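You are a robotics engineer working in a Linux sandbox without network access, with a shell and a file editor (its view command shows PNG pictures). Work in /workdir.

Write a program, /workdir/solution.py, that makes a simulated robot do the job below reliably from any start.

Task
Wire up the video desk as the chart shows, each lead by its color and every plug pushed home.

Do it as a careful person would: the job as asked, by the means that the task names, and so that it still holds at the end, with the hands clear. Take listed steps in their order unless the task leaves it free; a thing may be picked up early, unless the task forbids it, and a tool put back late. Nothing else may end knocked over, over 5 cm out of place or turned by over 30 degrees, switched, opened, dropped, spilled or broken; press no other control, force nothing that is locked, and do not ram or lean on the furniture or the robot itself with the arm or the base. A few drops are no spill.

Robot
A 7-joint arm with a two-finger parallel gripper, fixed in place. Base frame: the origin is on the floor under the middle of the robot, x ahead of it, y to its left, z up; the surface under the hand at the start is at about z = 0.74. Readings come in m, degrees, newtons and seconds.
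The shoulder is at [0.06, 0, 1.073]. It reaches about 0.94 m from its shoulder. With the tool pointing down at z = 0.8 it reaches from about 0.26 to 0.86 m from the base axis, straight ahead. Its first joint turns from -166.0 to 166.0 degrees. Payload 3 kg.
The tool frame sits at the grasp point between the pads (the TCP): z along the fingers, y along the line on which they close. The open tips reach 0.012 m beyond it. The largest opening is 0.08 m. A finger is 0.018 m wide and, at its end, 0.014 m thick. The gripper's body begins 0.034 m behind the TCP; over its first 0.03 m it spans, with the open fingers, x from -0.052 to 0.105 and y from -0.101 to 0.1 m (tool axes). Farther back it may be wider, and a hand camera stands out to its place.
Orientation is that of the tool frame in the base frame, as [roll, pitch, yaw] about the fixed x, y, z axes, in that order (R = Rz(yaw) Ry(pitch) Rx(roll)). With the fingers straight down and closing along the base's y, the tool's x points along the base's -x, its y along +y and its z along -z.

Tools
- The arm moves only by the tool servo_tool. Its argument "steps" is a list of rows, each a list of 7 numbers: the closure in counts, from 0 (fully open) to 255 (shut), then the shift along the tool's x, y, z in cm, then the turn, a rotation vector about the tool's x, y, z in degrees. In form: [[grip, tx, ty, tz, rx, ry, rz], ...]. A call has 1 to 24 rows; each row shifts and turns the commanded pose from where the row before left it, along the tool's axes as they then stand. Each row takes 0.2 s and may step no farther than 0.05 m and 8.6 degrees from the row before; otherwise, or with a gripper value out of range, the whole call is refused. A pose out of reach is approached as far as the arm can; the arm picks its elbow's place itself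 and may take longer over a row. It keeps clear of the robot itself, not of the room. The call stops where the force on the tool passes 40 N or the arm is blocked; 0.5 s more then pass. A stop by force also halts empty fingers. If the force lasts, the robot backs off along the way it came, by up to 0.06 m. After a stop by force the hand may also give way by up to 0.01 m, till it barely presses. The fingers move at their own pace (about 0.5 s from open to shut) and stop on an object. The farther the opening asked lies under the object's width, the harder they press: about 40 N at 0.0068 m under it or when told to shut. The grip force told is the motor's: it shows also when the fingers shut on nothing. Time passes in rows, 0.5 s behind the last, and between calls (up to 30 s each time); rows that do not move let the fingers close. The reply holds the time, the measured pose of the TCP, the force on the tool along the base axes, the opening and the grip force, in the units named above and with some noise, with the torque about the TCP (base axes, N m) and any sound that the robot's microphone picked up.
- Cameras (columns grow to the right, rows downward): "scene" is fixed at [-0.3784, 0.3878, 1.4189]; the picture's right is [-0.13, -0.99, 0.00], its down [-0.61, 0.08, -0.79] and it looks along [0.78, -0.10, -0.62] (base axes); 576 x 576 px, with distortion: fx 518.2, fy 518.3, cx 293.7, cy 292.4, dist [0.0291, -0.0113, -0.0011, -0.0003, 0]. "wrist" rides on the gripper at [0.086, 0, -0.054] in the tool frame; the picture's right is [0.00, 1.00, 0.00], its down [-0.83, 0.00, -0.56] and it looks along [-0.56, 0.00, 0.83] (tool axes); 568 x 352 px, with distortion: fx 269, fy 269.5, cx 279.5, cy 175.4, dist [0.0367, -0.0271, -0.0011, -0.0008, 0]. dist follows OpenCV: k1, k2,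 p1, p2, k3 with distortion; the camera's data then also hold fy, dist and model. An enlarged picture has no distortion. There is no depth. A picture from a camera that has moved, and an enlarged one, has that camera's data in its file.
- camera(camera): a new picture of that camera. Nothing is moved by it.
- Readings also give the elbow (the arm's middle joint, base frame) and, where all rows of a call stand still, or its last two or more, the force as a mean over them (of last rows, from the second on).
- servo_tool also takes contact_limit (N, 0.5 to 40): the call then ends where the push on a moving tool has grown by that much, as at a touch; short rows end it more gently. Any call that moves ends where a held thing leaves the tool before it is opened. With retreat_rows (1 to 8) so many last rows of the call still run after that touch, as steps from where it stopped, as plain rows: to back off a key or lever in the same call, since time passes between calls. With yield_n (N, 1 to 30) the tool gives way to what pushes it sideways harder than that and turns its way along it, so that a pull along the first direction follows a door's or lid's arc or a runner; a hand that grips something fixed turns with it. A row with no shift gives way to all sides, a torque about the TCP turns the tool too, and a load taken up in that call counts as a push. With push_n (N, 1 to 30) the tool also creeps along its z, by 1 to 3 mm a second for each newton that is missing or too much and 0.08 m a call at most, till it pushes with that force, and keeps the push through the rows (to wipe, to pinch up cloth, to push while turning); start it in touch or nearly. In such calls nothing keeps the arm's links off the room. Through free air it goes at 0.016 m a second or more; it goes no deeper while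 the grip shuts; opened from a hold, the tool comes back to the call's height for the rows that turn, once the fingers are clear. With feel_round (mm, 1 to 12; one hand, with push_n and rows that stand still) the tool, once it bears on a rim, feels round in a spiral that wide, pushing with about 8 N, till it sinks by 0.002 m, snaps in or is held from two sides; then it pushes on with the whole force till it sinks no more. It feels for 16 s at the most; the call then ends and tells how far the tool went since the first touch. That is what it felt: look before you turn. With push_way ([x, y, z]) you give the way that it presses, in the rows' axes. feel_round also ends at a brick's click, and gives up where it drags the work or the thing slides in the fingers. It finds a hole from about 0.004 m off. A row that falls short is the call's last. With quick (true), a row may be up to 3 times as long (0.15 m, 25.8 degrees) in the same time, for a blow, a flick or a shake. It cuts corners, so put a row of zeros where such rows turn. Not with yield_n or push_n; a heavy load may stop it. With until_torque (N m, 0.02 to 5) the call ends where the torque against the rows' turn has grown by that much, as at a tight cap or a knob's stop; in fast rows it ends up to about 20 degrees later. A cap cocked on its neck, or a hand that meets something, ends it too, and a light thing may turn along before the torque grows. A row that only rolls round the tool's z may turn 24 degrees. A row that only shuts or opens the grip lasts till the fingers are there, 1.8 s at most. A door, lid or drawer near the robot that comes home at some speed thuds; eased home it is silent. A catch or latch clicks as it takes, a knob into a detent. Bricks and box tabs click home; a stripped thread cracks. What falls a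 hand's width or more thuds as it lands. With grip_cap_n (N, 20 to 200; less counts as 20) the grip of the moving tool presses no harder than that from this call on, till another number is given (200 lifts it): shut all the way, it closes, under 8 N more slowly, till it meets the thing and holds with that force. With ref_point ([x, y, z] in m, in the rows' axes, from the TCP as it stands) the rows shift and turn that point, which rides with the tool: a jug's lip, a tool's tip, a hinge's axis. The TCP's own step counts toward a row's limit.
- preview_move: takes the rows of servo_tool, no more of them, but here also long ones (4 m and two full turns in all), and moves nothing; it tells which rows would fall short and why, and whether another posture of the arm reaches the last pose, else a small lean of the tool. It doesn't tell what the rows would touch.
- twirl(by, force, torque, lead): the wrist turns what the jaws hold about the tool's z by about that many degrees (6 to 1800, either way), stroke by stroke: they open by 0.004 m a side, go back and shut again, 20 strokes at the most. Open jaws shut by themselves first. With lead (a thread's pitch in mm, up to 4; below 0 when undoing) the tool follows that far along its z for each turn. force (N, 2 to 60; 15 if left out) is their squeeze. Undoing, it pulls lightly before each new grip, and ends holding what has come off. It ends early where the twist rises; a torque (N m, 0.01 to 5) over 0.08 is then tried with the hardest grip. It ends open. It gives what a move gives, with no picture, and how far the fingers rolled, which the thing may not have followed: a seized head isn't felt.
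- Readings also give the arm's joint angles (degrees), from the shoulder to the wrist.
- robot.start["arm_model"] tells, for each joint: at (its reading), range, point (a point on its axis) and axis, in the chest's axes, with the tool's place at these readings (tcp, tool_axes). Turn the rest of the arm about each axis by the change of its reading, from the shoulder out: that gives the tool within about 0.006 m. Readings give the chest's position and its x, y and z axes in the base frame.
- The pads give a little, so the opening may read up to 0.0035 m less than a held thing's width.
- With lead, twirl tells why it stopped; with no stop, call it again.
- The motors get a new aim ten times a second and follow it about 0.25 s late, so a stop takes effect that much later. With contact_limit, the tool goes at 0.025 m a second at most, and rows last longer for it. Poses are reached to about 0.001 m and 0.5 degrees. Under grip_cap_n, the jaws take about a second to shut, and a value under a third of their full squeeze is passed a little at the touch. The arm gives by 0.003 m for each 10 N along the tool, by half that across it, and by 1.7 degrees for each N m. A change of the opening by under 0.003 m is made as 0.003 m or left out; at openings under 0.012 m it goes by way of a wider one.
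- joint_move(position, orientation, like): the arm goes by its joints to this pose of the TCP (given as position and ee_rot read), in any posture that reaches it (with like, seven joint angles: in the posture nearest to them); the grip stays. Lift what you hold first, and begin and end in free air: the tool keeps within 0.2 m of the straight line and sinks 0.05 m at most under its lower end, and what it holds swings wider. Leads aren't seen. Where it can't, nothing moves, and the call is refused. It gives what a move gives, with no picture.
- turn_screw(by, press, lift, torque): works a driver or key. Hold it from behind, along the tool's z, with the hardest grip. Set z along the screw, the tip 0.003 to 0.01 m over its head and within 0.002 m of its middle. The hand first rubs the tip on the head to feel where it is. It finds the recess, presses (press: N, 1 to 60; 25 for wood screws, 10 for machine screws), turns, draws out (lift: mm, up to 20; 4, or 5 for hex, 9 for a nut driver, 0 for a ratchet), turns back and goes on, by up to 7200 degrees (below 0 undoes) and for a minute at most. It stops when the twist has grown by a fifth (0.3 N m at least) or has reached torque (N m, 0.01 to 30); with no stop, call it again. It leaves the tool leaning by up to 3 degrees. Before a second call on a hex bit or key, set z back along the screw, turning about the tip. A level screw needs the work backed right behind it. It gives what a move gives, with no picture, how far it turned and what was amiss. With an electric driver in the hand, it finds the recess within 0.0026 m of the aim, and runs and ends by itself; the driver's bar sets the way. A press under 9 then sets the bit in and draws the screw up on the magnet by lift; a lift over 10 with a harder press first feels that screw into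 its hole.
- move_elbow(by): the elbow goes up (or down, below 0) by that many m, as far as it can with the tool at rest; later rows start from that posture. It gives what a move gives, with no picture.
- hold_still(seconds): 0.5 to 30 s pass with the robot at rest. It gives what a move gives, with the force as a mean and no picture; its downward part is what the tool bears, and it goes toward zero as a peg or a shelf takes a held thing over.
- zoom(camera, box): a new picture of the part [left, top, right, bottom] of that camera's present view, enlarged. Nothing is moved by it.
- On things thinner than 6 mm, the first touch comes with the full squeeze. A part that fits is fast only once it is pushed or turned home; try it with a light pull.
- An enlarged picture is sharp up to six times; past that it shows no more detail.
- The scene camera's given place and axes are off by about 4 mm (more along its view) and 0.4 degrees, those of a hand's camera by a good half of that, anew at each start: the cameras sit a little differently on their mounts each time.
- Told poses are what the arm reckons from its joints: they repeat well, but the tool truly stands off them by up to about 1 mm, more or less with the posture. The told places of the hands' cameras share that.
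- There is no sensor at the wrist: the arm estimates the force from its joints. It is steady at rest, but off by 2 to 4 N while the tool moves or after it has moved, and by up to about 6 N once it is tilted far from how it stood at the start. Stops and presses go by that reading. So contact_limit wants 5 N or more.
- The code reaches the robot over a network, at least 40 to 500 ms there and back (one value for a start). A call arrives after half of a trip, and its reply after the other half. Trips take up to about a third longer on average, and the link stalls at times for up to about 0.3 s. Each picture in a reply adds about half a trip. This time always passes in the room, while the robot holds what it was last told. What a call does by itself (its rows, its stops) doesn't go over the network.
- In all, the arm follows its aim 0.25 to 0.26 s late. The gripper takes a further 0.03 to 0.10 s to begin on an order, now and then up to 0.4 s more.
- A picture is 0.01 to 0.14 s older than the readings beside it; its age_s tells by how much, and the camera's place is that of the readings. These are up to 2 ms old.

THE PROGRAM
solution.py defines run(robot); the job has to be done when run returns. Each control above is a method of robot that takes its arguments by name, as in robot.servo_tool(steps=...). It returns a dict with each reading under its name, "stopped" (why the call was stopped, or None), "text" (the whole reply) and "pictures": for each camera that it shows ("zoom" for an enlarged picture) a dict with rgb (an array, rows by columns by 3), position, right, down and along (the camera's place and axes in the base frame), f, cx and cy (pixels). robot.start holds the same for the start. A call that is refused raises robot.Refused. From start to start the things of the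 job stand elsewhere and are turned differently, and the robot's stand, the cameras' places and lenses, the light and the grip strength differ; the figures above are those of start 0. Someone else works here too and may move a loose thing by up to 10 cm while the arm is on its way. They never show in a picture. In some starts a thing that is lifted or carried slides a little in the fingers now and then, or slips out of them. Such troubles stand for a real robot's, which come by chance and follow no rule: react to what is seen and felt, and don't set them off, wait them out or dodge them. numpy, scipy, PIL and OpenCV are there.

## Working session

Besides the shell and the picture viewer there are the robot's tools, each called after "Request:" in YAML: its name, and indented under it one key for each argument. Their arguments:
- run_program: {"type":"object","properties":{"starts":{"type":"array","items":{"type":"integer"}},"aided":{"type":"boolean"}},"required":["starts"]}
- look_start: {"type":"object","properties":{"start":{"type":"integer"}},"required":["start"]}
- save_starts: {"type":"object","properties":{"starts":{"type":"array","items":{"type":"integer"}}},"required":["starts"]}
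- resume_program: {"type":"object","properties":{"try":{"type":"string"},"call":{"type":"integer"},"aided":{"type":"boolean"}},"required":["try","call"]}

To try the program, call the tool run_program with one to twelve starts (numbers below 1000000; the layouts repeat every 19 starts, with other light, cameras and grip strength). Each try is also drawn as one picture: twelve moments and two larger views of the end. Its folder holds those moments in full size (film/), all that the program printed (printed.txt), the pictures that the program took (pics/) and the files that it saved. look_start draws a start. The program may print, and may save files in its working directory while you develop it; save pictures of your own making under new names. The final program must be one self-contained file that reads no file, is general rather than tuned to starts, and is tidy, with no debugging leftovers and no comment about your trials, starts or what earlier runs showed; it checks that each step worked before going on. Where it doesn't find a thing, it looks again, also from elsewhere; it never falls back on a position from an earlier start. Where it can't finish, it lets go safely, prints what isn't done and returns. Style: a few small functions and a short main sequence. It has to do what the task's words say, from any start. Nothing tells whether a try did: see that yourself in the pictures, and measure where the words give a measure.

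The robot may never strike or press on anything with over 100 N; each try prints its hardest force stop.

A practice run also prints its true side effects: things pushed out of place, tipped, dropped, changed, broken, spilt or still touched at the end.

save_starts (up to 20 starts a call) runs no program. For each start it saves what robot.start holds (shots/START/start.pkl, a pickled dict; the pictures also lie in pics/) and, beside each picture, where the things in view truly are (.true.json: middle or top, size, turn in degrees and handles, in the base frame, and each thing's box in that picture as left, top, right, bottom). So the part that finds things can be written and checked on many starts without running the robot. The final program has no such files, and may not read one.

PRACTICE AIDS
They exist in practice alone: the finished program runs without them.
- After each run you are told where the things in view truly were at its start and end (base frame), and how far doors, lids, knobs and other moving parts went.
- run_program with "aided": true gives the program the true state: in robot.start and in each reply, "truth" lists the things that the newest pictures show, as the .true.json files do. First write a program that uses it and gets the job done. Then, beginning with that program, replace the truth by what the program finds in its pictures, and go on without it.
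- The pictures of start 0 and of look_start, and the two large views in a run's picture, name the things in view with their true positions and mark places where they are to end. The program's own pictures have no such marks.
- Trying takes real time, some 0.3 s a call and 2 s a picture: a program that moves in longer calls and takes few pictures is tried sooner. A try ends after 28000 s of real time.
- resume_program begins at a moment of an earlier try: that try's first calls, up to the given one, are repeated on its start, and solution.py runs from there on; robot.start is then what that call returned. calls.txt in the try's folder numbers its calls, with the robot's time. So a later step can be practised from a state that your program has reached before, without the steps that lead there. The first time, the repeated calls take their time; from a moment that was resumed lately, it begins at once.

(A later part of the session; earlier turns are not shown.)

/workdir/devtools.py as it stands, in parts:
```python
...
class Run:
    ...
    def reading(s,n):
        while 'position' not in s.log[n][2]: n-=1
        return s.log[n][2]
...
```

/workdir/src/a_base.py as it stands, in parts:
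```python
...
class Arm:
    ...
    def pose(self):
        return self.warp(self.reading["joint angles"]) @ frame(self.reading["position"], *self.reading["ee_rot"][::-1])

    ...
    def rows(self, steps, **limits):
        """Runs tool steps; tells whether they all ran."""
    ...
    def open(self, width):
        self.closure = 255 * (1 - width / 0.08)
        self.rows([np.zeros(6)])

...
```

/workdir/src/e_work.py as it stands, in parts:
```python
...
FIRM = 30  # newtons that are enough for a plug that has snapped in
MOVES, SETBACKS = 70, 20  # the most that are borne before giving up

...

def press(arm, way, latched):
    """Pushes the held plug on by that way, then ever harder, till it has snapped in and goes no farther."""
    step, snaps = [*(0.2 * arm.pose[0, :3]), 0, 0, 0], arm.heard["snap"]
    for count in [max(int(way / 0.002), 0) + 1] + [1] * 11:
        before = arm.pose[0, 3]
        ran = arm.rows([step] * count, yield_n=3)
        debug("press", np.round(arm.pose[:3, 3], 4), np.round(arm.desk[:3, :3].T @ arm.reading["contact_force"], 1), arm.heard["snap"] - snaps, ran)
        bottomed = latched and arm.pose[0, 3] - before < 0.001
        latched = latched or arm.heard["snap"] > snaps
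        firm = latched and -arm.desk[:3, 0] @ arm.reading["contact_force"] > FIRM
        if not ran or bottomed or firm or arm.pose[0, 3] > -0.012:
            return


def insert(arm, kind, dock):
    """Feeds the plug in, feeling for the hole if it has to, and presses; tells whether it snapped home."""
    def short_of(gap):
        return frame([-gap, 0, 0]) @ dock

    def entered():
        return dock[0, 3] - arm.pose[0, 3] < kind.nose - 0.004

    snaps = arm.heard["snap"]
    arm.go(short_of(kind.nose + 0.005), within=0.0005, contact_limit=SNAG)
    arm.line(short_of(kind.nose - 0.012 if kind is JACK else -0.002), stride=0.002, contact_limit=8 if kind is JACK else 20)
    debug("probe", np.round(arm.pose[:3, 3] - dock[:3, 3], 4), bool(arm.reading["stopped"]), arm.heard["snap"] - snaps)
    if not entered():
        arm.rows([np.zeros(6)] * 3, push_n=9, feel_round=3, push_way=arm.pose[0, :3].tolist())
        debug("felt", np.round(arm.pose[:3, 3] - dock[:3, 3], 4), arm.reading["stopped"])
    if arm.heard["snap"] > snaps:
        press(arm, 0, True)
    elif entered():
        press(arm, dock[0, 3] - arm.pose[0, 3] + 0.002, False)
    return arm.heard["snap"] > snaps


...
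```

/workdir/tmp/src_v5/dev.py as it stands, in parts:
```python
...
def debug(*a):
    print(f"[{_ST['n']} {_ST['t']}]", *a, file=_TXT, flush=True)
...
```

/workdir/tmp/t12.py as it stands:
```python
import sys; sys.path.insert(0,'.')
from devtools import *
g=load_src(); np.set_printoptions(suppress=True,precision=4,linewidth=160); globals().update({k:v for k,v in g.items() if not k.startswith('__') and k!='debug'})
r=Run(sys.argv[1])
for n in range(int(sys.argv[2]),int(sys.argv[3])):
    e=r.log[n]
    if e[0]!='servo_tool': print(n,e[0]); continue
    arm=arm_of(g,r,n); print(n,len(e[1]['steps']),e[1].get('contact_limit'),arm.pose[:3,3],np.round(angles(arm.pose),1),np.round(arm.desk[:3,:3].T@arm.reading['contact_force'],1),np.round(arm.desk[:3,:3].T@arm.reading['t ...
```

```bash
cd /workdir; cat src/b_row.py src/c_plugs.py; ls; ls tries 2>/dev/null | tail -12
```

```text
# ---------------------------------------------------------------- finding the devices

WOOD = 0.28 - 0.32j  # the table's tint in plain light


def tints(rgb):
    """Each pixel's red and blue over its green, on a log scale, as a complex number."""
    level = np.log(cv2.GaussianBlur(rgb, (0, 0), 0.8).astype(np.float32) + 10)
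    return level[..., 0] - level[..., 1] + 1j * (level[..., 2] - level[..., 1])


def median_tint(tint):
    return np.median(tint.real) + 1j * np.median(tint.imag)


def paints(rgb):
    """Masks of the devices' paints and of the wooden table, with the light's cast taken out."""
    tint, light = tints(rgb), rgb.max(-1)
    tint += WOOD - median_tint(np.append(tint[abs(tint - WOOD) < 0.25], WOOD))
    red, blue, plain = tint.real, tint.imag, abs(tint) < 0.3
    return {"maroon": (red > 0.55) & (blue > -0.15), "green": (red < -0.05) & (blue < -0.1),
            "navy": (blue > 0.15) & (red < 0.05), "black": plain & (light < 72),
            "grey": plain & (light > 32) & (light < 142), "wood": (abs(tint - WOOD) < 0.2) & (light > 47)}


def row_marks():
    """Points on and beside the devices, by the paint that shows there."""
    marks = {"wood": [(0.01, side * 0.405, 0) for side in (-1, 1)]}
    for device in DEVICES:
        ys = device.y + np.linspace(-1, 1, 3) * (device.width / 2 - 0.008)
        marks[device.paint] = [(x, y, z) for y in ys for x, z in (
            (0, 0.008), (0.005, device.height), (device.depth - 0.03, device.height))]
        marks["wood"] += [(-0.01, y, 0) for y in ys]
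    return marks


def row_likeness(views, poses):
    """For each pose (x, y, yaw) of the row, the share of its marks that the views bear out."""
    cos, sin = np.cos(np.radians(poses[:, 2:])), np.sin(np.radians(poses[:, 2:]))
    score = np.zeros(len(poses))
    for view in views:
        masks = paints(view.rgb)
        for paint, points in row_marks().items():
            x, y, z = np.array(points).T
            mask = cv2.GaussianBlur(masks[paint].astype(np.float32), (0, 0), 1.5)
            spots = np.stack([poses[:, :1] + cos * x - sin * y, poses[:, 1:2] + sin * x + cos * y,
                              z + 0 * cos], -1)
            seen = [view.sample(part, mask) for part in np.array_split(spots, len(spots) // 30000 + 1)]
            score += np.vstack(seen).mean(1) * (0.1 if paint in ("black", "grey") else 0.2)
    return score / len(views)


def fit_row(views, poses):
    """The likeliest pose of the row near any of the given ones, and its likeness."""
    around = np.array(list(product((-1, 0, 1), repeat=3))) * [0.01, 0.01, 1.5]
    for scale in (1, 1, 0.5, 0.5, 0.25, 0.25):
        best = poses[np.argsort(-row_likeness(views, poses))[:30]]
        poses = np.unique((best[:, None] + scale * around).reshape(-1, 3), axis=0)
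    score = row_likeness(views, poses)
    x, y, yaw = poses[score.argmax()]
    return frame([x, y, 0], yaw), score.max()


def find_row(arm):
    """Sets the desk frame to about a centimetre, with both cameras and then from the front."""
    reach, bearing, skew = np.array(list(product(
        np.arange(0.45, 0.95, 0.025), np.arange(-150, 150, 2.0), np.arange(-40, 41, 4.0)))).T
    anywhere = np.column_stack([reach * np.cos(np.radians(bearing)), reach * np.sin(np.radians(bearing)),
                                bearing + skew])
    nearby = np.array(list(product(np.arange(-0.12, 0.13, 0.015), np.arange(-0.12, 0.13, 0.015),
                                   np.arange(-15, 16, 2.5))))
    for swing in (0, 35, -70, 70):
        arm.desk = frame([0, 0, TABLE_Z])
        if swing:
            arm.go(frame(yaw=swing) @ arm.pose)
        arm.desk = arm.desk @ fit_row([arm.look_from_scene(), arm.look()], anywhere)[0]
        arm.go(hand_at([-0.25, 0, 0.30], tilt=5))
        pose, likeness = fit_row([arm.look()], nearby)
        if likeness > 0.6:
            arm.desk = arm.desk @ pose
            return
    raise Trouble("the devices were not found")


FACE_STEP = 0.00025  # size of a pixel in a straightened picture of the devices' fronts


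def rim_pattern(kind):
    """The bright rim round a socket's mouth, as in a straightened picture."""
    y, z = np.meshgrid(np.arange(-42, 43) * FACE_STEP, np.arange(-26, 27) * FACE_STEP)
    off = np.hypot(y, z) - 0.0041 if kind is JACK else np.maximum(abs(y) - 0.00795, abs(z) - 0.00315)
    return np.exp(-(off / 0.0006) ** 2).astype(np.float32)


def find_rim(view, socket, slack):
    """Where the socket's mouth shows on the devices' front plane, if it does."""
    pattern = rim_pattern(socket.kind)
    rows, columns = (np.arange(-(n // 2) - int(slack / FACE_STEP), n // 2 + int(slack / FACE_STEP) + 1)
                     for n in pattern.shape)
    y, z = np.meshgrid(socket.y + columns * FACE_STEP, SOCKET_Z + rows * FACE_STEP)
    face = view.sample(np.dstack([0 * y, y, z])).min(-1).astype(np.float32)
    lines = cv2.morphologyEx(face, cv2.MORPH_TOPHAT, np.ones((9, 9)))
    _, likeness, _, (column, row) = cv2.minMaxLoc(cv2.matchTemplate(lines, pattern, cv2.TM_CCOEFF_NORMED))
    spot = row + pattern.shape[0] // 2, column + pattern.shape[1] // 2
    return np.array([0, y[spot], z[spot]]) if likeness > 0.6 else None


def calibrate(arm, views, slack):
    """Corrects the desk frame, the camera's mount and the joints' zeros so that the sockets show where they belong.

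    Gives the sockets that then do.
    """
    sights = [(view, socket, find_rim(view, socket, slack)) for view in views for socket in CHART]
    sights = [(view, socket, view.project(spot)) for view, socket, spot in sights if spot is not None]
    if len(sights) < len(CHART):
        return set()
    start = frame([*arm.desk[:2, 3], TABLE_Z], angles(arm.desk)[2])

    def misses(q):
        arm.desk, arm.mount, arm.offsets = start @ frame(q[:3], q[3]), nudge(q[4:10]), q[10:]
        for view in views:
            arm.place(view)
        return np.array([(view.project([0, socket.y, SOCKET_Z]) - pixel) / view.scale([0, socket.y, SOCKET_Z])
                         for view, socket, pixel in sights])

    spread, q = np.array([0.05, 0.05, 0.0003, 10] + [0.003] * 3 + [0.25] * 3 + [0.15] * 7), np.zeros(17)
    for within in (0.01, 0.001):
        q = least_squares(lambda q: np.append(np.arctan(misses(q) / within) * within / 0.0002, q / spread),
                          q, x_scale=spread, max_nfev=20).x
    miss = np.hypot(*misses(q).T)
    debug("calib", len(sights), np.round(q * ([1000] * 3 + [1] + [1000] * 3 + [1] * 10), 2), np.round(np.percentile(miss * 1000, [50, 90, 100]), 2))
    return {socket for (_, socket, _), off in zip(sights, miss) if off < 0.001}


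def survey(arm):
    """Finds the row, then measures its sockets from several sides."""
    for _ in range(3):
        find_row(arm)
        views = []
        for y, side in ((0.28, 1), (0.07, -1), (-0.08, 1), (-0.29, -1)):
            for distance, yaw, tilt in ((0.25, 28 * side, 0), (0.19, 0, 12), (0.22, -28 * side, 25)):
                hand = hand_looking_at([0, y, SOCKET_Z], distance, yaw, tilt)
                if arm.reaches(hand):
                    arm.go(hand)
                    views.append(arm.look([[0, y + way * 0.11, SOCKET_Z] for way in (-1, 1)]))
        calibrate(arm, views, 0.018)
        if len(calibrate(arm, views, 0.004)) >= len(CHART) - 1:
            return
    raise Trouble("the sockets were not found")


# ---------------------------------------------------------------- finding the plugs

# For each colour, the range of its hue and the strength from which it counts, seen from the wood's tint.
HUES = {"red": (-8, 38, 0.35), "orange": (-77, -28, 0.22), "yellow": (-125, -79, 0.27),
        "green": (-185, -145, 0.40), "blue": (108, 152, 0.62)}
WHITE = -0.245 + 0.27j
KINDS = {socket.colour: socket.kind for socket in CHART}
MAP_STEP = 0.001  # size of a pixel in a map of the table


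def ramp(value, low, high):
    return np.clip((value - low) / (high - low), 0, 1)


class Palette:
    """Tells the colours apart, by their difference from the table's under the present light."""

    def __init__(self, view):
        table = view.sample(table_grid((-0.25, -0.03), (-0.25, 0.25)))
        self.wood = median_tint(tints(table)[table.min(-1) > 0])

    def mask(self, rgb, colour):
        """How surely each pixel is of that colour, "black", or "other" than the table."""
        tint, light = tints(rgb) - self.wood, rgb.mean(-1) / np.median(rgb.mean(-1))
        if colour == "other":
            sure = ramp(abs(tint), 0.14, 0.22)
        elif colour == "black":
            sure = ramp(light, 0.75, 0.5) * ramp(abs(tint - WHITE), 0.3, 0.2)
        elif colour == "white":
            sure = ramp(light, 0.75, 1.05) * ramp(abs(tint - WHITE), 0.27, 0.15)
        else:
            low, high, strength = HUES[colour]
            off = abs(np.angle(tint * np.exp(-0.5j * np.radians(low + high)), deg=True)) - (high - low) / 2
            sure = ramp(abs(tint), 0.7 * strength, 1.3 * strength) * ramp(off, 3, -3)
        return sure.astype(np.float32)


def table_grid(xs, ys):
    x, y = np.meshgrid(np.arange(*xs, MAP_STEP), np.arange(*ys, MAP_STEP))
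    return np.dstack([x, y, LYING_Z + 0 * x])


def body_shape(kind):
    """Points that span a plug's body."""
    if kind is JACK:
        rings = ((-BODY / 2, 0.0063), (0.0004 - BODY / 2, 0.0071), (0.0012 - BODY / 2, 0.0074), (BODY / 2, 0.0073))
        return np.array([(x, radius * np.cos(turn), radius * np.sin(turn))
                         for x, radius in rings for turn in np.linspace(0, 2 * np.pi, 24, endpoint=False)])
    ways = np.array([way for way in product((-2, -1, 0, 1, 2), repeat=3) if max(map(abs, way)) == 2], float)
    corners = np.array(list(product((-1, 1), repeat=3))) * (np.array([BODY, kind.width, kind.height]) / 2 - 0.0023)
    ways *= 0.0023 / np.linalg.norm(ways, axis=1, keepdims=True)
    return np.vstack([corner + ways[(ways * corner >= 0).all(1)] for corner in corners])


PIN = np.array([(BODY / 2 + x, radius * np.cos(turn), radius * np.sin(turn))
                for x, radius in ((0, 0.0031), (0.0275, 0.0031), (0.03, 0.0015))
                for turn in np.linspace(0, 2 * np.pi, 16, endpoint=False)])
BLADE = box_corners((BODY / 2, BODY / 2 + VIDEO.nose), (-0.007, 0.007), (-0.0025, 0.0025))
TAIL = box_corners((-BODY / 2, -BODY / 2 - BOOT - 0.004), (-0.004, 0.004), (-0.004, 0.004))


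def seated(socket):
    """The frame of a plug that is home in the socket."""
    return frame([-BODY / 2, socket.y, SOCKET_Z])


def covered(view, solids):
    """The pixels that lie within any of these convex solids."""
    image = np.zeros(view.rgb.shape[:2], np.uint8)
    for points in solids:
        cv2.fillConvexPoly(image, cv2.convexHull(np.clip(view.project(points), -9999, 9999).astype(np.int32)), 1)
    return image


def blurred(layer, width):
    return cv2.GaussianBlur(layer, (0, 0), width / MAP_STEP)


class Map:
    """The table as seen from above: a layer for each colour, taken from the nearest view."""

    def __init__(self, views, palette, done):
        self.grid = table_grid((-0.34, 0), (-0.56, 0.56))
        self.eyes = [view.pose[:3, 3] for view in views]
        solids = [box_corners((-0.002, 0.1), (d.y - d.width / 2 - 0.002, d.y + d.width / 2 + 0.002), (0, d.height))
                  for d in DEVICES]
        solids += [apply(seated(socket), 1.2 * body_shape(socket.kind)) for socket in done]
        nearest = np.full(self.grid.shape[:2], np.inf)
        self.layers = {name: np.zeros(nearest.shape, np.float32) for name in (*KINDS, "black", "other")}
        for view in views:
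            distance = np.linalg.norm(self.grid - view.pose[:3, 3], axis=-1) / view.focal[0]
            better = (view.sample(self.grid, 1 - covered(view, solids + view.fingers)) > 0) & (distance < nearest)
            nearest[better] = distance[better]
            for name, layer in self.layers.items():
                layer[better] = view.sample(self.grid, palette.mask(view.rgb, name))[better]

    def pixels(self, points):
        return ((np.asarray(points)[..., :2] - self.grid[0, 0, :2]) / MAP_STEP).astype(np.float32)

    def at(self, layer, points):
        pixels = self.pixels(points)
        return cv2.remap(layer, pixels.reshape(1, -1, 2), None, cv2.INTER_LINEAR).reshape(pixels.shape[:-1])

    def shadow(self, solid, margin):
        """The pixels that a convex solid hides, with a margin round them."""
        eye = min(self.eyes, key=lambda eye: np.linalg.norm(eye - solid[0]))
        hull = cv2.convexHull(self.pixels(eye + (solid - eye) * (eye[2] - LYING_Z) / (eye[2] - solid[:, 2:])))
        image = cv2.fillConvexPoly(np.zeros(self.grid.shape[:2], np.uint8), hull.round().astype(np.int32), 1)
        return cv2.dilate(image, np.ones((3, 3)), iterations=round(margin / MAP_STEP)) > 0

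    def foreign(self, colours):
        """A layer of the things that have one of these colours."""
        return cv2.morphologyEx(np.max([self.layers[name] for name in colours], axis=0), cv2.MORPH_OPEN, np.ones((3, 3)))

    def trace(self, plug, colour, length=0.16):
        """Frames every 5 mm along that length of the plug's cord, each facing the plug."""
        own, poses = blurred(self.layers[colour], 0.0015), [plug @ frame([-BODY / 2 - BOOT, 0, 0])]
        onward = [(-0.004 * step, 0, 0) for step in (1, 2, 3, 4)]
        while 0.005 * len(poses) <= length:
            ways = [poses[-1] @ frame(yaw=turn) for turn in range(-32, 33, 4)]
            seen = [self.at(own, apply(way, onward)).mean() - 0.01 * abs(i - 8) for i, way in enumerate(ways)]
            if max(seen) < 0.1:
                break
            poses.append(ways[np.argmax(seen)] @ frame([-0.005, 0, 0]))
        return poses

    def crossings(self, plug, colour):
        """For each lead that lies over the plug's cord, how far from the plug it first does."""
        cord = self.trace(plug, colour, 0.25)
        cord += [cord[-1] @ frame([-0.005 * step, 0, 0]) for step in (1, 2)]
        spots = np.hstack([apply(pose, table_grid((0, 0.0045), (-0.003, 0.0035)))[:, ::-1] for pose in cord[1:]])
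        hidden = self.at(self.layers[colour], spots).max(0) < 0.6
        under = {other: np.flatnonzero(hidden & (self.at(self.layers[other], spots[3]) > 0.6)) for other in LEADS}
        return {other: steps[1] * MAP_STEP for other, steps in under.items() if len(steps) > 1}

    def stretches(self, colour):
        """Frames along the lead's cord, wherever that shows."""
        own, line = blurred(self.layers[colour], 0.0015), [(x, 0, 0) for x in np.linspace(-0.012, 0.012, 9)]
        for spot in self.grid[(own > 0.7) & (blurred(own, 0.006) < 0.4)][::12]:
            ways = [frame(spot, yaw) for yaw in range(-90, 90, 6)]
            seen = [self.at(own, apply(way, line)).mean() for way in ways]
            if max(seen) > 0.6:
                yield ways[np.argmax(seen)]

    def litter(self, plug, cord, colour):
        """A layer of everything but this plug and the traced stretch of its cord."""
        kind = KINDS[colour]
        line = cv2.polylines(np.zeros(self.grid.shape[:2], np.uint8),
                             [self.pixels([pose[:3, 3] for pose in [plug, *cord]]).round().astype(np.int32)], False, 1, 11)
        itself = self.shadow(apply(plug, body_shape(kind)), 0.003) | (line > 0)
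        nose = self.shadow(apply(plug, PIN if kind is JACK else BLADE), 0.003)
        others = self.foreign(set(KINDS) - {colour}) * (1 - self.layers[colour])
        return np.where(itself, others, np.where(nose, self.foreign(HUES), self.layers["other"]))

    def plugs(self, colour):
        """Frames of the loose plugs of that colour, the clearest first."""
        kind, bulk, found = KINDS[colour], blurred(self.layers[colour], 0.006), []
        crossed = self.foreign(set(KINDS) - {colour})
        for _ in range(5):
            spot = np.unravel_index(bulk.argmax(), bulk.shape)
            if bulk[spot] < 0.33:
                break
            poses = np.array([frame(self.grid[spot], yaw) @ frame([dx, dy, 0]) for yaw in range(0, 360, 8)
                              for dx in np.arange(-0.012, 0.013, 0.003) for dy in (-0.003, 0, 0.003)])
            filled, score = self.plug_likeness(poses, colour, crossed)
            opposed = poses[:, :3, 0] @ poses[score.argmax(), :3, 0] < 0
            likeness, best = max((score[i] + 0.02 * len(self.trace(poses[i], colour, 0.075)), i)
                                 for i in (score.argmax(), (score - 9 * ~opposed).argmax()))
            if filled[best] > 0.6:
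                found.append((likeness, poses[best]))
            bulk[self.shadow(apply(poses[best], body_shape(kind)), 0.006)] = 0
            bulk[spot] = 0
        return [pose for _, pose in sorted(found, key=lambda item: -item[0])]

    def plug_likeness(self, poses, colour, crossed):
        """For each pose, how well the colour fills a body there, and how like a plug the place is in all."""
        kind, half, own, black = KINDS[colour], BODY / 2, self.layers[colour], self.layers["black"]

        def share(layer, xs, ys):
            patch = np.array(list(product(np.linspace(*xs, 7), np.linspace(*ys, 4))))
            spots = patch @ poses[:, :2, :2].transpose(0, 2, 1) + poses[:, None, :2, 3]
            return np.concatenate([self.at(layer, part).mean(1) for part in np.array_split(spots, 4)])

        side = kind.width / 2
        filled = share(np.maximum(own, 0.6 * crossed), (0.002 - half, half - 0.002), (0.002 - side, side - 0.002))
        beside = sum(share(own, (-half, half), (way * (side + 0.002), way * (side + 0.006))) for way in (-1, 1))
        sleeve = share(black, (-half - 0.008, -half - 0.002), (-0.0015, 0.0015))
        cord = share(own, (-half - 0.020, -half - 0.011), (-0.002, 0.002))
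        ahead = share(own, (half + 0.003, half + 0.018), (-0.002, 0.002))
        nose = share(black, (half + 0.002, half + kind.nose), (-0.002, 0.002) if kind is JACK else (-0.006, 0.006))
        return filled, filled - 0.5 * beside + 0.2 * sleeve + 0.3 * cord - 0.3 * ahead + 0.1 * nose

    def loose(self, done):
        """The frames of the loose plugs, by the sockets that they are to go in."""
        loose = {}
        for colour in KINDS:
            sockets = [socket for socket in CHART if socket.colour == colour and socket not in done]
            plugs = sorted(self.plugs(colour)[:len(sockets)] if sockets else [], key=lambda plug: -plug[1, 3])
            if len(plugs) < len(sockets):
                sockets = [min(sockets, key=lambda socket: abs(socket.y - plug[1, 3])) for plug in plugs]
            loose.update(zip(sockets, plugs))
        return loose


def outline(view, pose, shape, others, spacing=0.0012):
    """Points along the shape's outline in the view, but for those over the other shapes; and the outward ways."""
    pixels = view.project(apply(pose, shape))
    hull = cv2.convexHull(pixels.astype(np.float32), returnPoints=False)[:, 0]
    hull = np.append(hull, hull[0])
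    sides = np.diff(pixels[hull], axis=0)
    lengths = np.linalg.norm(sides, axis=1) + 1e-9
    ends = np.cumsum(lengths)
    along = np.arange(0, ends[-1], spacing * view.scale(pose[:3, 3]))
    side = np.searchsorted(ends, along)
    rest = ((ends[side] - along) / lengths[side])[:, None]
    points = rest * shape[hull[side]] + (1 - rest) * shape[hull[side + 1]]
    free = view.sample(apply(pose, points)[None], covered(view, [apply(pose, other) for other in others]))[0] == 0
    return points[free], ((sides / lengths[:, None])[side, ::-1] * [1, -1])[free]


def find_edges(view, mask, spots, ways, reach):
    """Looks across an outline for the end of the mask; gives the pixels found and how clear each is."""
    scale = view.scale(spots[0])
    depth = max(3, int(2 * 0.0006 * scale))
    offsets = np.arange(-int(2 * reach * scale) - depth, int(2 * reach * scale) + depth + 1) / 2
    across = (view.project(spots)[:, None] + offsets[:, None] * ways[:, None]).astype(np.float32)
    kernel = np.sign(np.arange(depth, -depth - 1, -1, dtype=np.float32))[None] / depth
    drop = cv2.filter2D(cv2.remap(mask, across, None, cv2.INTER_LINEAR), -1, kernel)
    shades = cv2.remap(cv2.GaussianBlur(view.rgb, (0, 0), 1).astype(np.float32), across, None, cv2.INTER_LINEAR)
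    change = np.linalg.norm(cv2.filter2D(np.sqrt(shades), -1, kernel), axis=-1)
    near = cv2.dilate(drop, np.ones((1, depth + 1)))
    best = (np.maximum(near, 0) * change)[:, depth:-depth].argmax(1) + depth
    rows = np.arange(len(best))
    return across[rows, best], ramp(near[rows, best], 0.15, 0.5)


def fit_outline(view, mask, outline_at, guess, spread):
    """The frame near the guess whose outline lies on the mask's edges; its outline points, and which of them do."""
    step, spread, scale = np.zeros(6), np.array(spread), view.scale(guess[:3, 3])
    for reach in (0.006, 0.004, 0.003, 0.002, 0.0012):
        points, ways = outline_at(guess @ nudge(step))
        found, clear = find_edges(view, mask, apply(guess @ nudge(step), points), ways, reach)

        def misses(step):
            return ((view.project(apply(guess @ nudge(step), points)) - found) * ways).sum(1) / scale

        step = least_squares(lambda step: np.append(clear * np.arctan(misses(step) / (reach / 4)), step / spread),
                             step, x_scale=spread, max_nfev=15).x
    return guess @ nudge(step), points, clear * (abs(misses(step)) < 0.0005)


def fit_lying(view, palette, colour, guess):
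    """The frame of a plug on the table."""
    body = body_shape(KINDS[colour])
    pose = fit_outline(view, palette.mask(view.rgb, colour), lambda pose: outline(view, pose, body, [TAIL]),
                       guess, [0.005, 0.005, 0.0002, 0.3, 0.3, 10])[0]
    return frame([*pose[:2, 3], LYING_Z], angles(pose)[2])


def fit_seated(view, palette, socket):
    """The frame of the plug in the socket, from the outline of its rear half; None if no plug shows there."""
    body, light = body_shape(socket.kind), view.rgb.max(-1).astype(np.float32)
    top = np.median(view.sample(apply(seated(socket), box_corners((-0.012, -0.008), (-0.002, 0.002), [0.007]))[None], light))
    mask = palette.mask(view.rgb, socket.colour) * ramp(light, 0.45 * top, 0.65 * top + 1)

    def rear(pose):
        points, ways = outline(view, pose, body, [TAIL], 0.0008)
        return points[points[:, 0] < 0.004], ways[points[:, 0] < 0.004]

    for gap in np.arange(0, socket.kind.nose, 0.005):
        pose, points, good = fit_outline(view, mask, rear, frame([-gap, 0, 0]) @ seated(socket),
                                         [0.005, 0.002, 0.0005, 1, 1, 5])
        end = points[:, 0] < 0.002 - BODY / 2
        debug("  seat", socket.name, np.round((inv(seated(socket)) @ pose)[:3, 3] * 1000, 1), np.round(angles(pose), 1), round(good[end].mean(), 2), round(good[~end].mean(), 2))
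        if min(good[end].mean(), good[~end].mean()) > 0.65:
            return pose
    return None


def fit_held(view, palette, colour, guess):
    """The frame of the plug between the fingers, from the outline of its two ends; None if these don't show."""
    kind, body = KINDS[colour], body_shape(KINDS[colour])
    mask = np.maximum(palette.mask(view.rgb, colour), palette.mask(view.rgb, "other") * (1 - covered(view, view.fingers)))

    def ends(pose):
        parts = [outline(view, pose, body, [TAIL, PIN * [1, 1.3, 1]] if kind is JACK else [TAIL], 0.0006)]
        parts += [outline(view, pose, PIN, [1.1 * body], 0.0006)] if kind is JACK else []
        points, ways = map(np.vstack, zip(*parts))
        keep = (points[:, 0] < 0.003 - BODY / 2) | (points[:, 0] > BODY / 2 - 0.003) & (abs(points[:, 1]) < kind.width / 2 - 0.0025)
        return points[keep], ways[keep]

    fits = []
    for pitch, back in product((0, -7, 7), (0, -0.005, 0.005)):
        pose, points, good = fit_outline(view, mask, ends, guess @ frame([back, 0, 0], pitch=pitch),
                                         [0.004, 0.002, 0.003, 0.3, 8, 0.5])
        front = points[:, 0] > 0
        fits.append((min(good[front].sum() / max(front.sum(), 8), good[~front].mean()), pose))
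        if fits[-1][0] > 0.8:
            break
    share, pose = max(fits, key=lambda fit: fit[0])
    debug("  share", round(share, 2), len(fits))
    return pose if share > 0.55 else None


build.sh
cam.py
devtools.py
lib.py
mkres.py
mont.py
pics
plan_off.py
runs
shots
solution.py
src
start0
summ.py
tmp
```

```bash
cd /workdir; ls runs | tail -12; d=$(ls -d runs/037* | head -1); grep -n -E "press|CAUGHT|probe" $d/debug.txt | head -70
```

```text
035_start98
036_start102
037_start100
037_start101
037_start103
037_start105
037_start106
037_start109
037_start96
037_start97
037_start98
037_start99
77:[173 479.6] probe [-0.0019  0.0001 -0.0002] False 0
78:[174 480.6] press [-0.0211  0.2593  0.0439] [-17.7   0.3   2.2] 1 True
79:[175 481.4] press [-0.0211  0.2593  0.044 ] [-21.8  -1.2   3.5] 1 True
122:[199 534.6] probe [-0.0006  0.0001 -0.0007] False 0
123:[200 535.6] press [-0.0218  0.2109  0.0426] [-14.5  -0.6   3.8] 1 True
124:[201 536.4] press [-0.0218  0.2109  0.0427] [-21.2  -1.1   5.7] 1 True
180:[226 584.5] probe [-0.0023 -0.0006 -0.0006] False 0
181:[227 585.6] press [-0.0218  0.0222  0.044 ] [-16.7   1.    2.7] 1 True
182:[228 586.4] press [-0.0217  0.0223  0.044 ] [-22.2   1.3   3.5] 1 True
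225:[253 638.4] probe [-0.0033  0.0001 -0.0002] False 0
226:[254 639.5] press [-0.0214  0.0687  0.0427] [-21.7   1.1   5.7] 1 True
227:[255 640.3] press [-0.0214  0.0687  0.0427] [-26.5   1.9   7.1] 1 True
283:[281 698.4] probe [-0.0186 -0.      0.0002] False 0
284:[282 701.2] press [-0.0249  0.1148  0.0431] [-21.3   3.2   3.1] 0 True
285:[283 702.0] press [-0.0231  0.1148  0.0432] [-20.    2.6   0.8] 0 True
286:[284 702.8] press [-0.0209  0.1149  0.0434] [-20.4   2.3   2. ] 1 True
287:[285 703.6] press [-0.0197  0.1147  0.0433] [-22.9   2.4   4.7] 1 True
288:[286 704.4] press [-0.0197  0.1148  0.0434] [-30.5   1.6   6.7] 1 True
330:[311 754.5] probe [-0.0195  0.0001  0.    ] False 0
331:[312 757.2] press [-0.0256  0.3449  0.0426] [-23.8  -2.9   3.4] 0 True
332:[313 758.0] press [-0.0232  0.3451  0.0425] [-23.1  -1.7   0.5] 0 True
333:[314 758.8] press [-0.0211  0.345   0.0424] [-22.8  -1.6   2.2] 1 True
334:[315 759.6] press [-0.0201  0.3452  0.0426] [-25.5  -3.4   4. ] 1 True
335:[316 760.4] press [-0.0201  0.3452  0.0427] [-31.9  -4.    5.7] 1 True
336:[318 764.5] CAUGHT [-0.012  0.344  0.078] stopped in row 2: the force on the tool changed by as much as was aske
392:[342 810.1] probe [-0.0003 -0.0002 -0.0008] False 0
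393:[343 811.0] press [-0.0348 -0.0236  0.0455] [-12.3  -0.6   2.5] 0 True
394:[344 811.8] press [-0.0326 -0.0236  0.0454] [-11.    0.5   3.5] 1 True
395:[345 812.6] press [-0.0326 -0.0236  0.0454] [-17.4   1.1   5.5] 1 True
453:[371 863.9] probe [-0.0189  0.      0.0002] False 0
454:[372 866.7] press [-0.0245 -0.0692  0.0427] [-23.8  -1.7   4.1] 0 True
455:[373 867.5] press [-0.0224 -0.0692  0.043 ] [-22.3  -2.2   2.4] 0 True
456:[374 868.3] press [-0.0207 -0.0692  0.043 ] [-20.7  -3.3   2.5] 1 True
457:[375 869.0] press [-0.0198 -0.0694  0.0428] [-25.5  -3.2   2.9] 1 True
525:[440 1004.4] probe [-0.0193 -0.0002 -0.    ] False 0
526:[441 1007.1] press [-0.0232 -0.3582  0.0435] [-14.1  -2.    1.1] 0 True
527:[442 1007.9] press [-0.0213 -0.358   0.0436] [-12.2  -2.1  -0.5] 1 True
528:[443 1008.7] press [-0.0207 -0.358   0.0436] [-16.8  -0.9   0.7] 1 True
538:[469 1063.4] probe [-0.0187 -0.0005 -0.0002] False 0
539:[470 1066.2] press [-0.0213 -0.3119  0.0429] [-14.4   0.9   5.5] 1 True
540:[471 1067.0] press [-0.0201 -0.3117  0.0431] [-18.7   1.9   6.1] 1 True
541:[472 1067.7] press [-0.0201 -0.3118  0.0431] [-23.7   4.    6.8] 1 True
551:[499 1121.8] probe [-0.0193 -0.0003  0.0003] False 0
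552:[500 1124.5] press [-0.0213 -0.1152  0.0432] [-13.5   0.2   3.3] 1 True
553:[501 1125.3] press [-0.0205 -0.1154  0.043 ] [-17.    2.5   4.5] 1 True
563:[527 1182.2] probe [-0.0026 -0.0004 -0.0008] True 0
564:[528 1183.4] press [-0.0277 -0.2205  0.0419] [-19.8   3.    5.3] 0 True
565:[529 1184.1] press [-0.0257 -0.221   0.0421] [-17.4   2.7   5.5] 0 True
566:[530 1184.9] press [-0.0234 -0.2207  0.0422] [-21.3   2.6   7.3] 1 True
567:[531 1185.7] press [-0.0233 -0.2208  0.0423] [-25.9   3.8   8. ] 1 True
```

```bash
cd /workdir; python3 tmp/t12.py runs/037_start100 308 326; python3 tmp/t12.py runs/037_start100 279 291; python3 - <<'E'
import sys; sys.path.insert(0,'.')
from devtools import *
r=Run('runs/037_start100')
for n in (316,317,318): print(r.log[n][1]); print(r.log[n][2]['text'])
E
```

```text
308 zoom
309 5 8 [-0.057   0.3447  0.0423] [179.7  14.5 179.9] [ 0.8 -0.5 -0.1] [-0.07  0.04  0.11] 0.0137 
310 2 8 [-0.0557  0.3452  0.0426] [179.7  14.5 179.8] [ 0.1  0.4 -1. ] [-0.23  0.01  0.1 ] 0.0137 
311 10 8 [-0.0406  0.3451  0.0426] [-179.5   14.4 -180. ] [-5.  -2.2  2. ] [-0.18 -0.08 -0.01] 0.0137 
312 11 None [-0.0256  0.3449  0.0426] [-179.7   13.2  179.9] [-23.8  -2.9   3.4] [-0.18  0.03 -0.04] 0.0137 
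313 1 None [-0.0232  0.3451  0.0425] [-179.7   13.2 -180. ] [-23.1  -1.7   0.5] [-0.23  0.23 -0.08] 0.0137 
314 1 None [-0.0211  0.345   0.0424] [-179.4   13.   179.7] [-22.8  -1.6   2.2] [-0.19  0.09  0.04] 0.0137 
315 1 None [-0.0201  0.3452  0.0426] [-179.4   13.   179.7] [-25.5  -3.4   4. ] [-0.18  0.02  0.04] 0.0137 
316 1 None [-0.0201  0.3452  0.0427] [-179.4   12.9  179.7] [-31.9  -4.    5.7] [-0.18  0.01  0.03] 0.0137 
317 1 None [-0.0201  0.3453  0.0426] [-179.4   12.9  179.7] [-1.  -0.8  0.2] [-0.14 -0.13  0.04] 0.0237 
318 6 8 [-0.0118  0.344   0.0784] [-179.4   13.6 -180. ] [-7.1  0.4  1.5] [-0.23 -0.14 -0.02] 0.0237 stopped in row 2: the force on
319 3 8 [-0.012   0.3439  0.0776] [-179.8   13.8  179.6] [-5.2 -0.5  0.5] [-0.04  0.13  0.14] 0.0236 stopped in row 1: the force on
320 5 8 [-0.0104  0.3437  0.2005] [-179.7   14.   179.4] [-1.  -0.6 -0.3] [-0.25 -0.13 -0.24] 0.0237 
321 1 None [-0.0104  0.3437  0.2005] [-179.7   14.   179.4] [-1.1 -0.6 -0.3] [-0.24 -0.14 -0.24] 0.08 
322 7 None [-0.1693  0.2994  0.3   ] [ 179.8  -14.6 -179.8] [ 0.6 -0.6 -1. ] [-0.13  0.06 -0.07] 0.08 
323 joint_move
324 zoom
325 joint_move
279 2 8 [-0.0568  0.1155  0.044 ] [179.7  14.6 179.7] [-1.6  0.1  0.2] [-0.27 -0.16  0.11] 0.0135 
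280 2 8 [-0.0561  0.1148  0.043 ] [-179.6   14.5 -179.6] [0.1 0.1 1.6] [-0.13  0.08  0.09] 0.0135 
281 10 8 [-0.0399  0.115   0.0437] [-180.    14.1  179.9] [-4.5  1.8  1. ] [-0.35 -0.16  0.01] 0.0135 
282 11 None [-0.0249  0.1148  0.0431] [179.7  12.3 179.9] [-21.3   3.2   3.1] [-0.35  0.26 -0.01] 0.0135 
283 1 None [-0.0231  0.1148  0.0432] [179.8  12.3 179.9] [-20.    2.6   0.8] [-0.23  0.3   0.09] 0.0135 
284 1 None [-0.0209  0.1149  0.0434] [ 179.8   12.2 -180. ] [-20.4   2.3   2. ] [-0.29  0.12  0.09] 0.0135 
285 1 None [-0.0197  0.1147  0.0433] [ 179.8   12.3 -180. ] [-22.9   2.4   4.7] [-0.45  0.24  0.09] 0.0135 
286 1 None [-0.0197  0.1148  0.0434] [179.8  12.2 179.9] [-30.5   1.6   6.7] [-0.5   0.16  0.09] 0.0135 
287 1 None [-0.0197  0.1147  0.0432] [179.8  12.1 179.9] [-0.9  0.9  0.9] [-0.48 -0.01  0.04] 0.0236 
288 6 8 [-0.0134  0.1139  0.2026] [180.   13.4 179.9] [-0.6 -0.7 -0.5] [-0.04 -0.06 -0.1 ] 0.0236 
289 1 None [-0.0133  0.114   0.2025] [180.   13.4 179.9] [-0.5 -0.6 -0.4] [-0.05 -0.05 -0.09] 0.0796 
290 9 None [-0.1692  0.2997  0.3007] [ 179.8  -15.1 -179.8] [ 0.8 -0.7 -0.6] [-0.01  0.04 -0.03] 0.0796 
{'steps': [[255.0, -0.19372978359003667, 0.00030860671081272254, 0.04968576971382868, 0.0, 0.0, 0.0]], 'yield_n': 3}
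t: 760.4
position: [0.3887, 0.6367, 0.7828]
ee_rot: [-179.4, 12.8, -135.4]
contact_force: [-19.7, -25.4, 5.7]
torque: [-0.13, -0.12, 0.03]
opening: 0.0137
grip_force: 45.6
joint angles: [66.8, 48.3, -4.2, 94.5, -4.0, 25.5, 23.2]
elbow: [0.1799, 0.2651, 1.2221]
joints allow a turn about the tool's z of: [130.0, -260.0]
chest position: [-0.0004, -0.0006, 1.0729]
chest axes: [[1.0, 0.0, 0.0005], [0.0, 1.0, 0.0007], [-0.0005, -0.0007, 1.0]]
stops so far: 1, the hardest at 40 N
{'steps': [[np.float64(179.45625), 0.0, 0.0, 0.0, 0.0, 0.0, 0.0]]}
t: 762.2
position: [0.3886, 0.6367, 0.7827]
ee_rot: [-179.4, 12.8, -135.4]
contact_force: [-0.1, -1.3, 0.2]
mean force: [0.02, -1.26, 0.23]
torque: [-0.01, -0.19, 0.04]
opening: 0.0237
grip_force: 0.1
joint angles: [66.9, 48.1, -4.3, 94.8, -4.0, 25.4, 23.3]
elbow: [0.1797, 0.264, 1.2229]
joints allow a turn about the tool's z of: [130.0, -260.0]
chest position: [0.0, -0.0001, 1.073]
chest axes: [[1.0, 0.0, 0.0], [0.0, 1.0, 0.0], [0.0, 0.0, 1.0]]
stops so far: 1, the hardest at 40 N
{'steps': [[np.float64(179.45625), -0.7021753064845587, -0.03366971528072444, -3.0689542933045533, 0.0, 0.0, 0.0], [np.float64(179.45625), -0.7021753064845587, -0.03366971528072444, -3.0689542933045533, 0.0, 0.0, 0.0], [np.float64(179.45625), -0.7021753064845587, -0.03366971528072444, -3.0689542933045533, 0.0, 0.0, 0.0], [np.float64(179.45625), -0.7021753064845587, -0.03366971528072444, -3.0689542933045533, 0.0, 0.0, 0.0], [np.float64(179.45625), -0.7021753064845587, -0.03366971528072444, -3.0689542933045533, 0.0, 0.0, 0.0], [np.float64(179.45625), 0.0, 0.0, 0.0, 0.0, 0.0, 0.0]], 'contact_limit': 8}
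t: 764.5
position: [0.3954, 0.6417, 0.8185]
ee_rot: [-179.4, 13.5, -135.1]
contact_force: [-5.3, -4.7, 1.5]
torque: [-0.06, -0.26, -0.02]
opening: 0.0237
grip_force: 0.0
joint angles: [66.4, 44.8, -4.1, 94.8, -4.3, 28.0, 22.5]
elbow: [0.1779, 0.255, 1.239]
joints allow a turn about the tool's z of: [130.0, -260.0]
chest position: [-0.0001, -0.0002, 1.073]
chest axes: [[1.0, 0.0, 0.0001], [0.0, 1.0, 0.0001], [-0.0001, -0.0001, 1.0]]
stops so far: 1, the hardest at 40 N
stopped in row 2: the force on the tool changed by as much as was asked; the commanded pose now lies on the row's line, as far along as the tool got
```

```bash
cd /workdir; python3 - <<'E'
p='src/e_work.py'; s=open(p).read()
old=s[s.index('def press('):s.index('def insert(')]
new='''def press(arm, way, latched):
    """Pushes the held plug on by that way, then ever harder till it has snapped in and goes no farther; eases off."""
    ahead, snaps = np.append(100 * arm.pose[0, :3], np.zeros(3)), arm.heard["snap"]
    for count in [max(int(way / 0.002), 0) + 1] + [1] * 11:
        before = arm.pose[0, 3]
        ran = arm.rows([0.002 * ahead] * count, yield_n=3)
        debug("press", np.round(arm.pose[:3, 3], 4), np.round(arm.desk[:3, :3].T @ arm.reading["contact_force"], 1), arm.heard["snap"] - snaps, ran)
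        push = -arm.desk[:3, 0] @ arm.reading["contact_force"]
        bottomed = latched and arm.pose[0, 3] - before < 0.001
        latched = latched or arm.heard["snap"] > snaps
        if not ran or bottomed or (latched and push > FIRM) or arm.pose[0, 3] > -0.012:
            break
    arm.rows([-GIVE * max(push, 0) * ahead])
    debug("eased", np.round(arm.pose[:3, 3], 4), np.round(arm.desk[:3, :3].T @ arm.reading["contact_force"], 1))


'''
s=s.replace(old,new)
s=s.replace('''MOVES, SETBACKS =''','''GIVE = 0.0002  # the least that the arm gives for each newton
MOVES, SETBACKS =''')
open(p,'w').write(s)
E
./build.sh
```

```text
(no output)
```

Request:
run_program:
  starts: [110,111,112,113]

```text
start 110: the program ran to its end; ended at 941 s after 472 calls; force stops 0; side effects: none; picture: runs/038_start110/film.png
truly, at the start (base frame, m): red lead middle [0.244, 0.447, 0.743]; red jack plug middle [0.295, 0.538, 0.747], turned -19.0 degrees; red jack plug middle [0.357, 0.516, 0.747], turned -19.0 degrees; yellow lead middle [0.266, 0.303, 0.744]; yellow video plug middle [0.338, 0.398, 0.748], turned -54.0 degrees; yellow video plug middle [0.376, 0.343, 0.747], turned -53.0 degrees; green lead middle [0.323, 0.402, 0.743]; green video plug middle [0.421, 0.468, 0.747], turned -72.0 degrees; green video plug middle [0.441, 0.405, 0.747], turned -72.0 degrees; blue lead middle [0.541, 0.217, 0.743]; blue video plug middle [0.584, 0.327, 0.747], turned -37.0 degrees; blue video plug middle [0.636, 0.287, 0.747], turned -37.0 degrees; white lead middle [0.522, 0.099, 0.744]; white jack plug middle [0.57, 0.218, 0.748], turned -37.0 degrees; white jack plug middle [0.623, 0.178, 0.747], turned -37.0 degrees; orange lead middle [0.662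, -0.044, 0.743]
truly, at the end (base frame, m): red lead middle [0.359, 0.464, 0.758]; red jack plug middle [0.363, 0.61, 0.776], turned -45.0 degrees; red jack plug middle [0.525, 0.448, 0.776], turned -45.0 degrees; yellow lead middle [0.408, 0.401, 0.757]; yellow video plug middle [0.416, 0.542, 0.776], turned -45.0 degrees; yellow video plug middle [0.55, 0.407, 0.776], turned -45.0 degrees; green lead middle [0.443, 0.366, 0.756]; green video plug middle [0.45, 0.508, 0.776], turned -44.0 degrees; green video plug middle [0.583, 0.375, 0.776], turned -46.0 degrees; blue lead middle [0.613, 0.199, 0.755]; blue video plug middle [0.616, 0.342, 0.776], turned -45.0 degrees; blue video plug middle [0.755, 0.203, 0.776], turned -45.0 degrees; white lead middle [0.666, 0.155, 0.758]; white jack plug middle [0.656, 0.317, 0.776], turned -45.0 degrees; white jack plug middle [0.826, 0.146, 0.776], turned -45.0 degrees; orange lead middle [0.697, 0.124, 0.759]
All plugs are home.

start 111: the program ran to its end; ended at 843 s after 485 calls; force stops 0; side effects: none; picture: runs/038_start111/film.png
truly, at the start (base frame, m): red lead middle [0.156, 0.55, 0.743]; red jack plug middle [0.187, 0.674, 0.747], turned -29.0 degrees; red jack plug middle [0.245, 0.642, 0.747], turned -29.0 degrees; yellow lead middle [0.201, 0.449, 0.743]; yellow video plug middle [0.294, 0.523, 0.747], turned -68.0 degrees; yellow video plug middle [0.319, 0.458, 0.747], turned -65.0 degrees; green lead middle [0.296, 0.428, 0.744]; green video plug middle [0.385, 0.504, 0.747], turned -66.0 degrees; green video plug middle [0.413, 0.444, 0.747], turned -70.0 degrees; blue lead middle [0.42, 0.302, 0.743]; blue video plug middle [0.526, 0.355, 0.747], turned -79.0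 degrees; blue video plug middle [0.538, 0.29, 0.747], turned -79.0 degrees; white lead middle [0.493, 0.116, 0.743]; white jack plug middle [0.575, 0.215, 0.747], turned -55.0 degrees; white jack plug middle [0.613, 0.161, 0.747], turned -55.0 degrees; orange lead middle [0.603, 0.065, 0.743]
truly, at the end (base frame, m): red lead middle [0.296, 0.52, 0.76]; red jack plug middle [0.292, 0.681, 0.776], turned -45.0 degrees; red jack plug middle [0.455, 0.518, 0.776], turned -45.0 degrees; yellow lead middle [0.336, 0.474, 0.756]; yellow video plug middle [0.345, 0.613, 0.776], turned -45.0 degrees; yellow video plug middle [0.48, 0.478, 0.776], turned -45.0 degrees; green lead middle [0.371, 0.438, 0.758]; green video plug middle [0.379, 0.579, 0.776], turned -44.0 degrees; green video plug middle [0.512, 0.446, 0.776], turned -46.0 degrees; blue lead middle [0.54, 0.271, 0.756]; blue video plug middle [0.545, 0.413, 0.776], turned -45.0 degrees; blue video plug middle [0.684, 0.274, 0.776], turned -45.0 degrees; white lead middle [0.593, 0.227, 0.759]; white jack plug middle [0.585, 0.388, 0.776], turned -45.0 degrees; white jack plug middle [0.756, 0.217, 0.776], turned -45.0 degrees; orange lead middle [0.628, 0.193, 0.757]
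All plugs are home.

start 112: the program ran to its end; ended at 917 s after 505 calls; force stops 0; side effects: none; picture: runs/038_start112/film.png
truly, at the start (base frame, m): red lead middle [0.181, 0.443, 0.743]; red jack plug middle [0.243, 0.554, 0.747], turned -44.0 degrees; red jack plug middle [0.29, 0.509, 0.747], turned -44.0 degrees; yellow lead middle [0.293, 0.419, 0.743]; yellow video plug middle [0.396, 0.477, 0.747], turned -77.0 degrees; yellow video plug middle [0.411, 0.413, 0.747], turned -77.0 degrees; green lead middle [0.42, 0.22, 0.743]; green video plug middle [0.457, 0.332, 0.747], turned -34.0 degrees; green video plug middle [0.511, 0.295, 0.747], turned -34.0 degrees; blue lead middle [0.519, 0.098, 0.743]; blue video plug middle [0.527, 0.216, 0.747], turned -20.0 degrees; blue video plug middle [0.589, 0.194, 0.747], turned -20.0 degrees; white lead middle [0.665, 0.036, 0.743]; white jack plug middle [0.673, 0.163, 0.747], turned -19.0 degrees; white jack plug middle [0.735, 0.143, 0.747], turned -20.0 degrees; orange lead middle [0.701, -0.019, 0.745]
truly, at the end (base frame, m): red lead middle [0.367, 0.45, 0.76]; red jack plug middle [0.363, 0.61, 0.776], turned -45.0 degrees; red jack plug middle [0.525, 0.448, 0.776], turned -45.0 degrees; yellow lead middle [0.406, 0.403, 0.756]; yellow video plug middle [0.416, 0.542, 0.776], turned -45.0 degrees; yellow video plug middle [0.55, 0.407, 0.776], turned -45.0 degrees; green lead middle [0.441, 0.366, 0.759]; green video plug middle [0.451, 0.507, 0.776], turned -42.0 degrees; green video plug middle [0.583, 0.375, 0.776], turned -46.0 degrees; blue lead middle [0.611, 0.199, 0.758]; blue video plug middle [0.616, 0.342, 0.776], turned -45.0 degrees; blue video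 plug middle [0.755, 0.203, 0.776], turned -45.0 degrees; white lead middle [0.665, 0.157, 0.757]; white jack plug middle [0.656, 0.317, 0.776], turned -45.0 degrees; white jack plug middle [0.827, 0.146, 0.776], turned -45.0 degrees; orange lead middle [0.698, 0.124, 0.758]
All plugs are home.

start 113: the program ran to its end; ended at 1026 s after 479 calls; force stops 0; side effects: none; picture: runs/038_start113/film.png
truly, at the start (base frame, m): red lead middle [0.148, 0.417, 0.743]; red jack plug middle [0.219, 0.523, 0.747], turned -49.0 degrees; red jack plug middle [0.262, 0.474, 0.747], turned -49.0 degrees; yellow lead middle [0.33, 0.241, 0.743]; yellow video plug middle [0.383, 0.347, 0.747], turned -43.0 degrees; yellow video plug middle [0.431, 0.302, 0.747], turned -43.0 degrees; green lead middle [0.369, 0.373, 0.744]; green video plug middle [0.455, 0.455, 0.747], turned -66.0 degrees; green video plug middle [0.482, 0.395, 0.747], turned -66.0 degrees; blue lead middle [0.512, 0.224, 0.743]; blue video plug middle [0.548, 0.336, 0.747], turned -34.0 degrees; blue video plug middle [0.603, 0.299, 0.747], turned -34.0 degrees; white lead middle [0.599, 0.131, 0.743]; white jack plug middle [0.673, 0.235, 0.747], turned -50.0 degrees; white jack plug middle [0.715, 0.185, 0.747], turned -50.0 degrees; orange lead middle [0.593, -0.019, 0.743]
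truly, at the end (base frame, m): red lead middle [0.367, 0.45, 0.758]; red jack plug middle [0.363, 0.61, 0.776], turned -45.0 degrees; red jack plug middle [0.525, 0.448, 0.776], turned -45.0 degrees; yellow lead middle [0.415, 0.397, 0.759]; yellow video plug middle [0.416, 0.542, 0.776], turned -45.0 degrees; yellow video plug middle [0.55, 0.408, 0.776], turned -45.0 degrees; green lead middle [0.438, 0.371, 0.756]; green video plug middle [0.45, 0.508, 0.776], turned -45.0 degrees; green video plug middle [0.583, 0.375, 0.775], turned -45.0 degrees; blue lead middle [0.612, 0.199, 0.756]; blue video plug middle [0.616, 0.342, 0.776], turned -45.0 degrees; blue video plug middle [0.755, 0.203, 0.776], turned -46.0 degrees; white lead middle [0.668, 0.154, 0.756]; white jack plug middle [0.655, 0.317, 0.776], turned -45.0 degrees; white jack plug middle [0.826, 0.146, 0.776], turned -45.0 degrees; orange lead middle [0.697, 0.124, 0.759]
All plugs are home.
```

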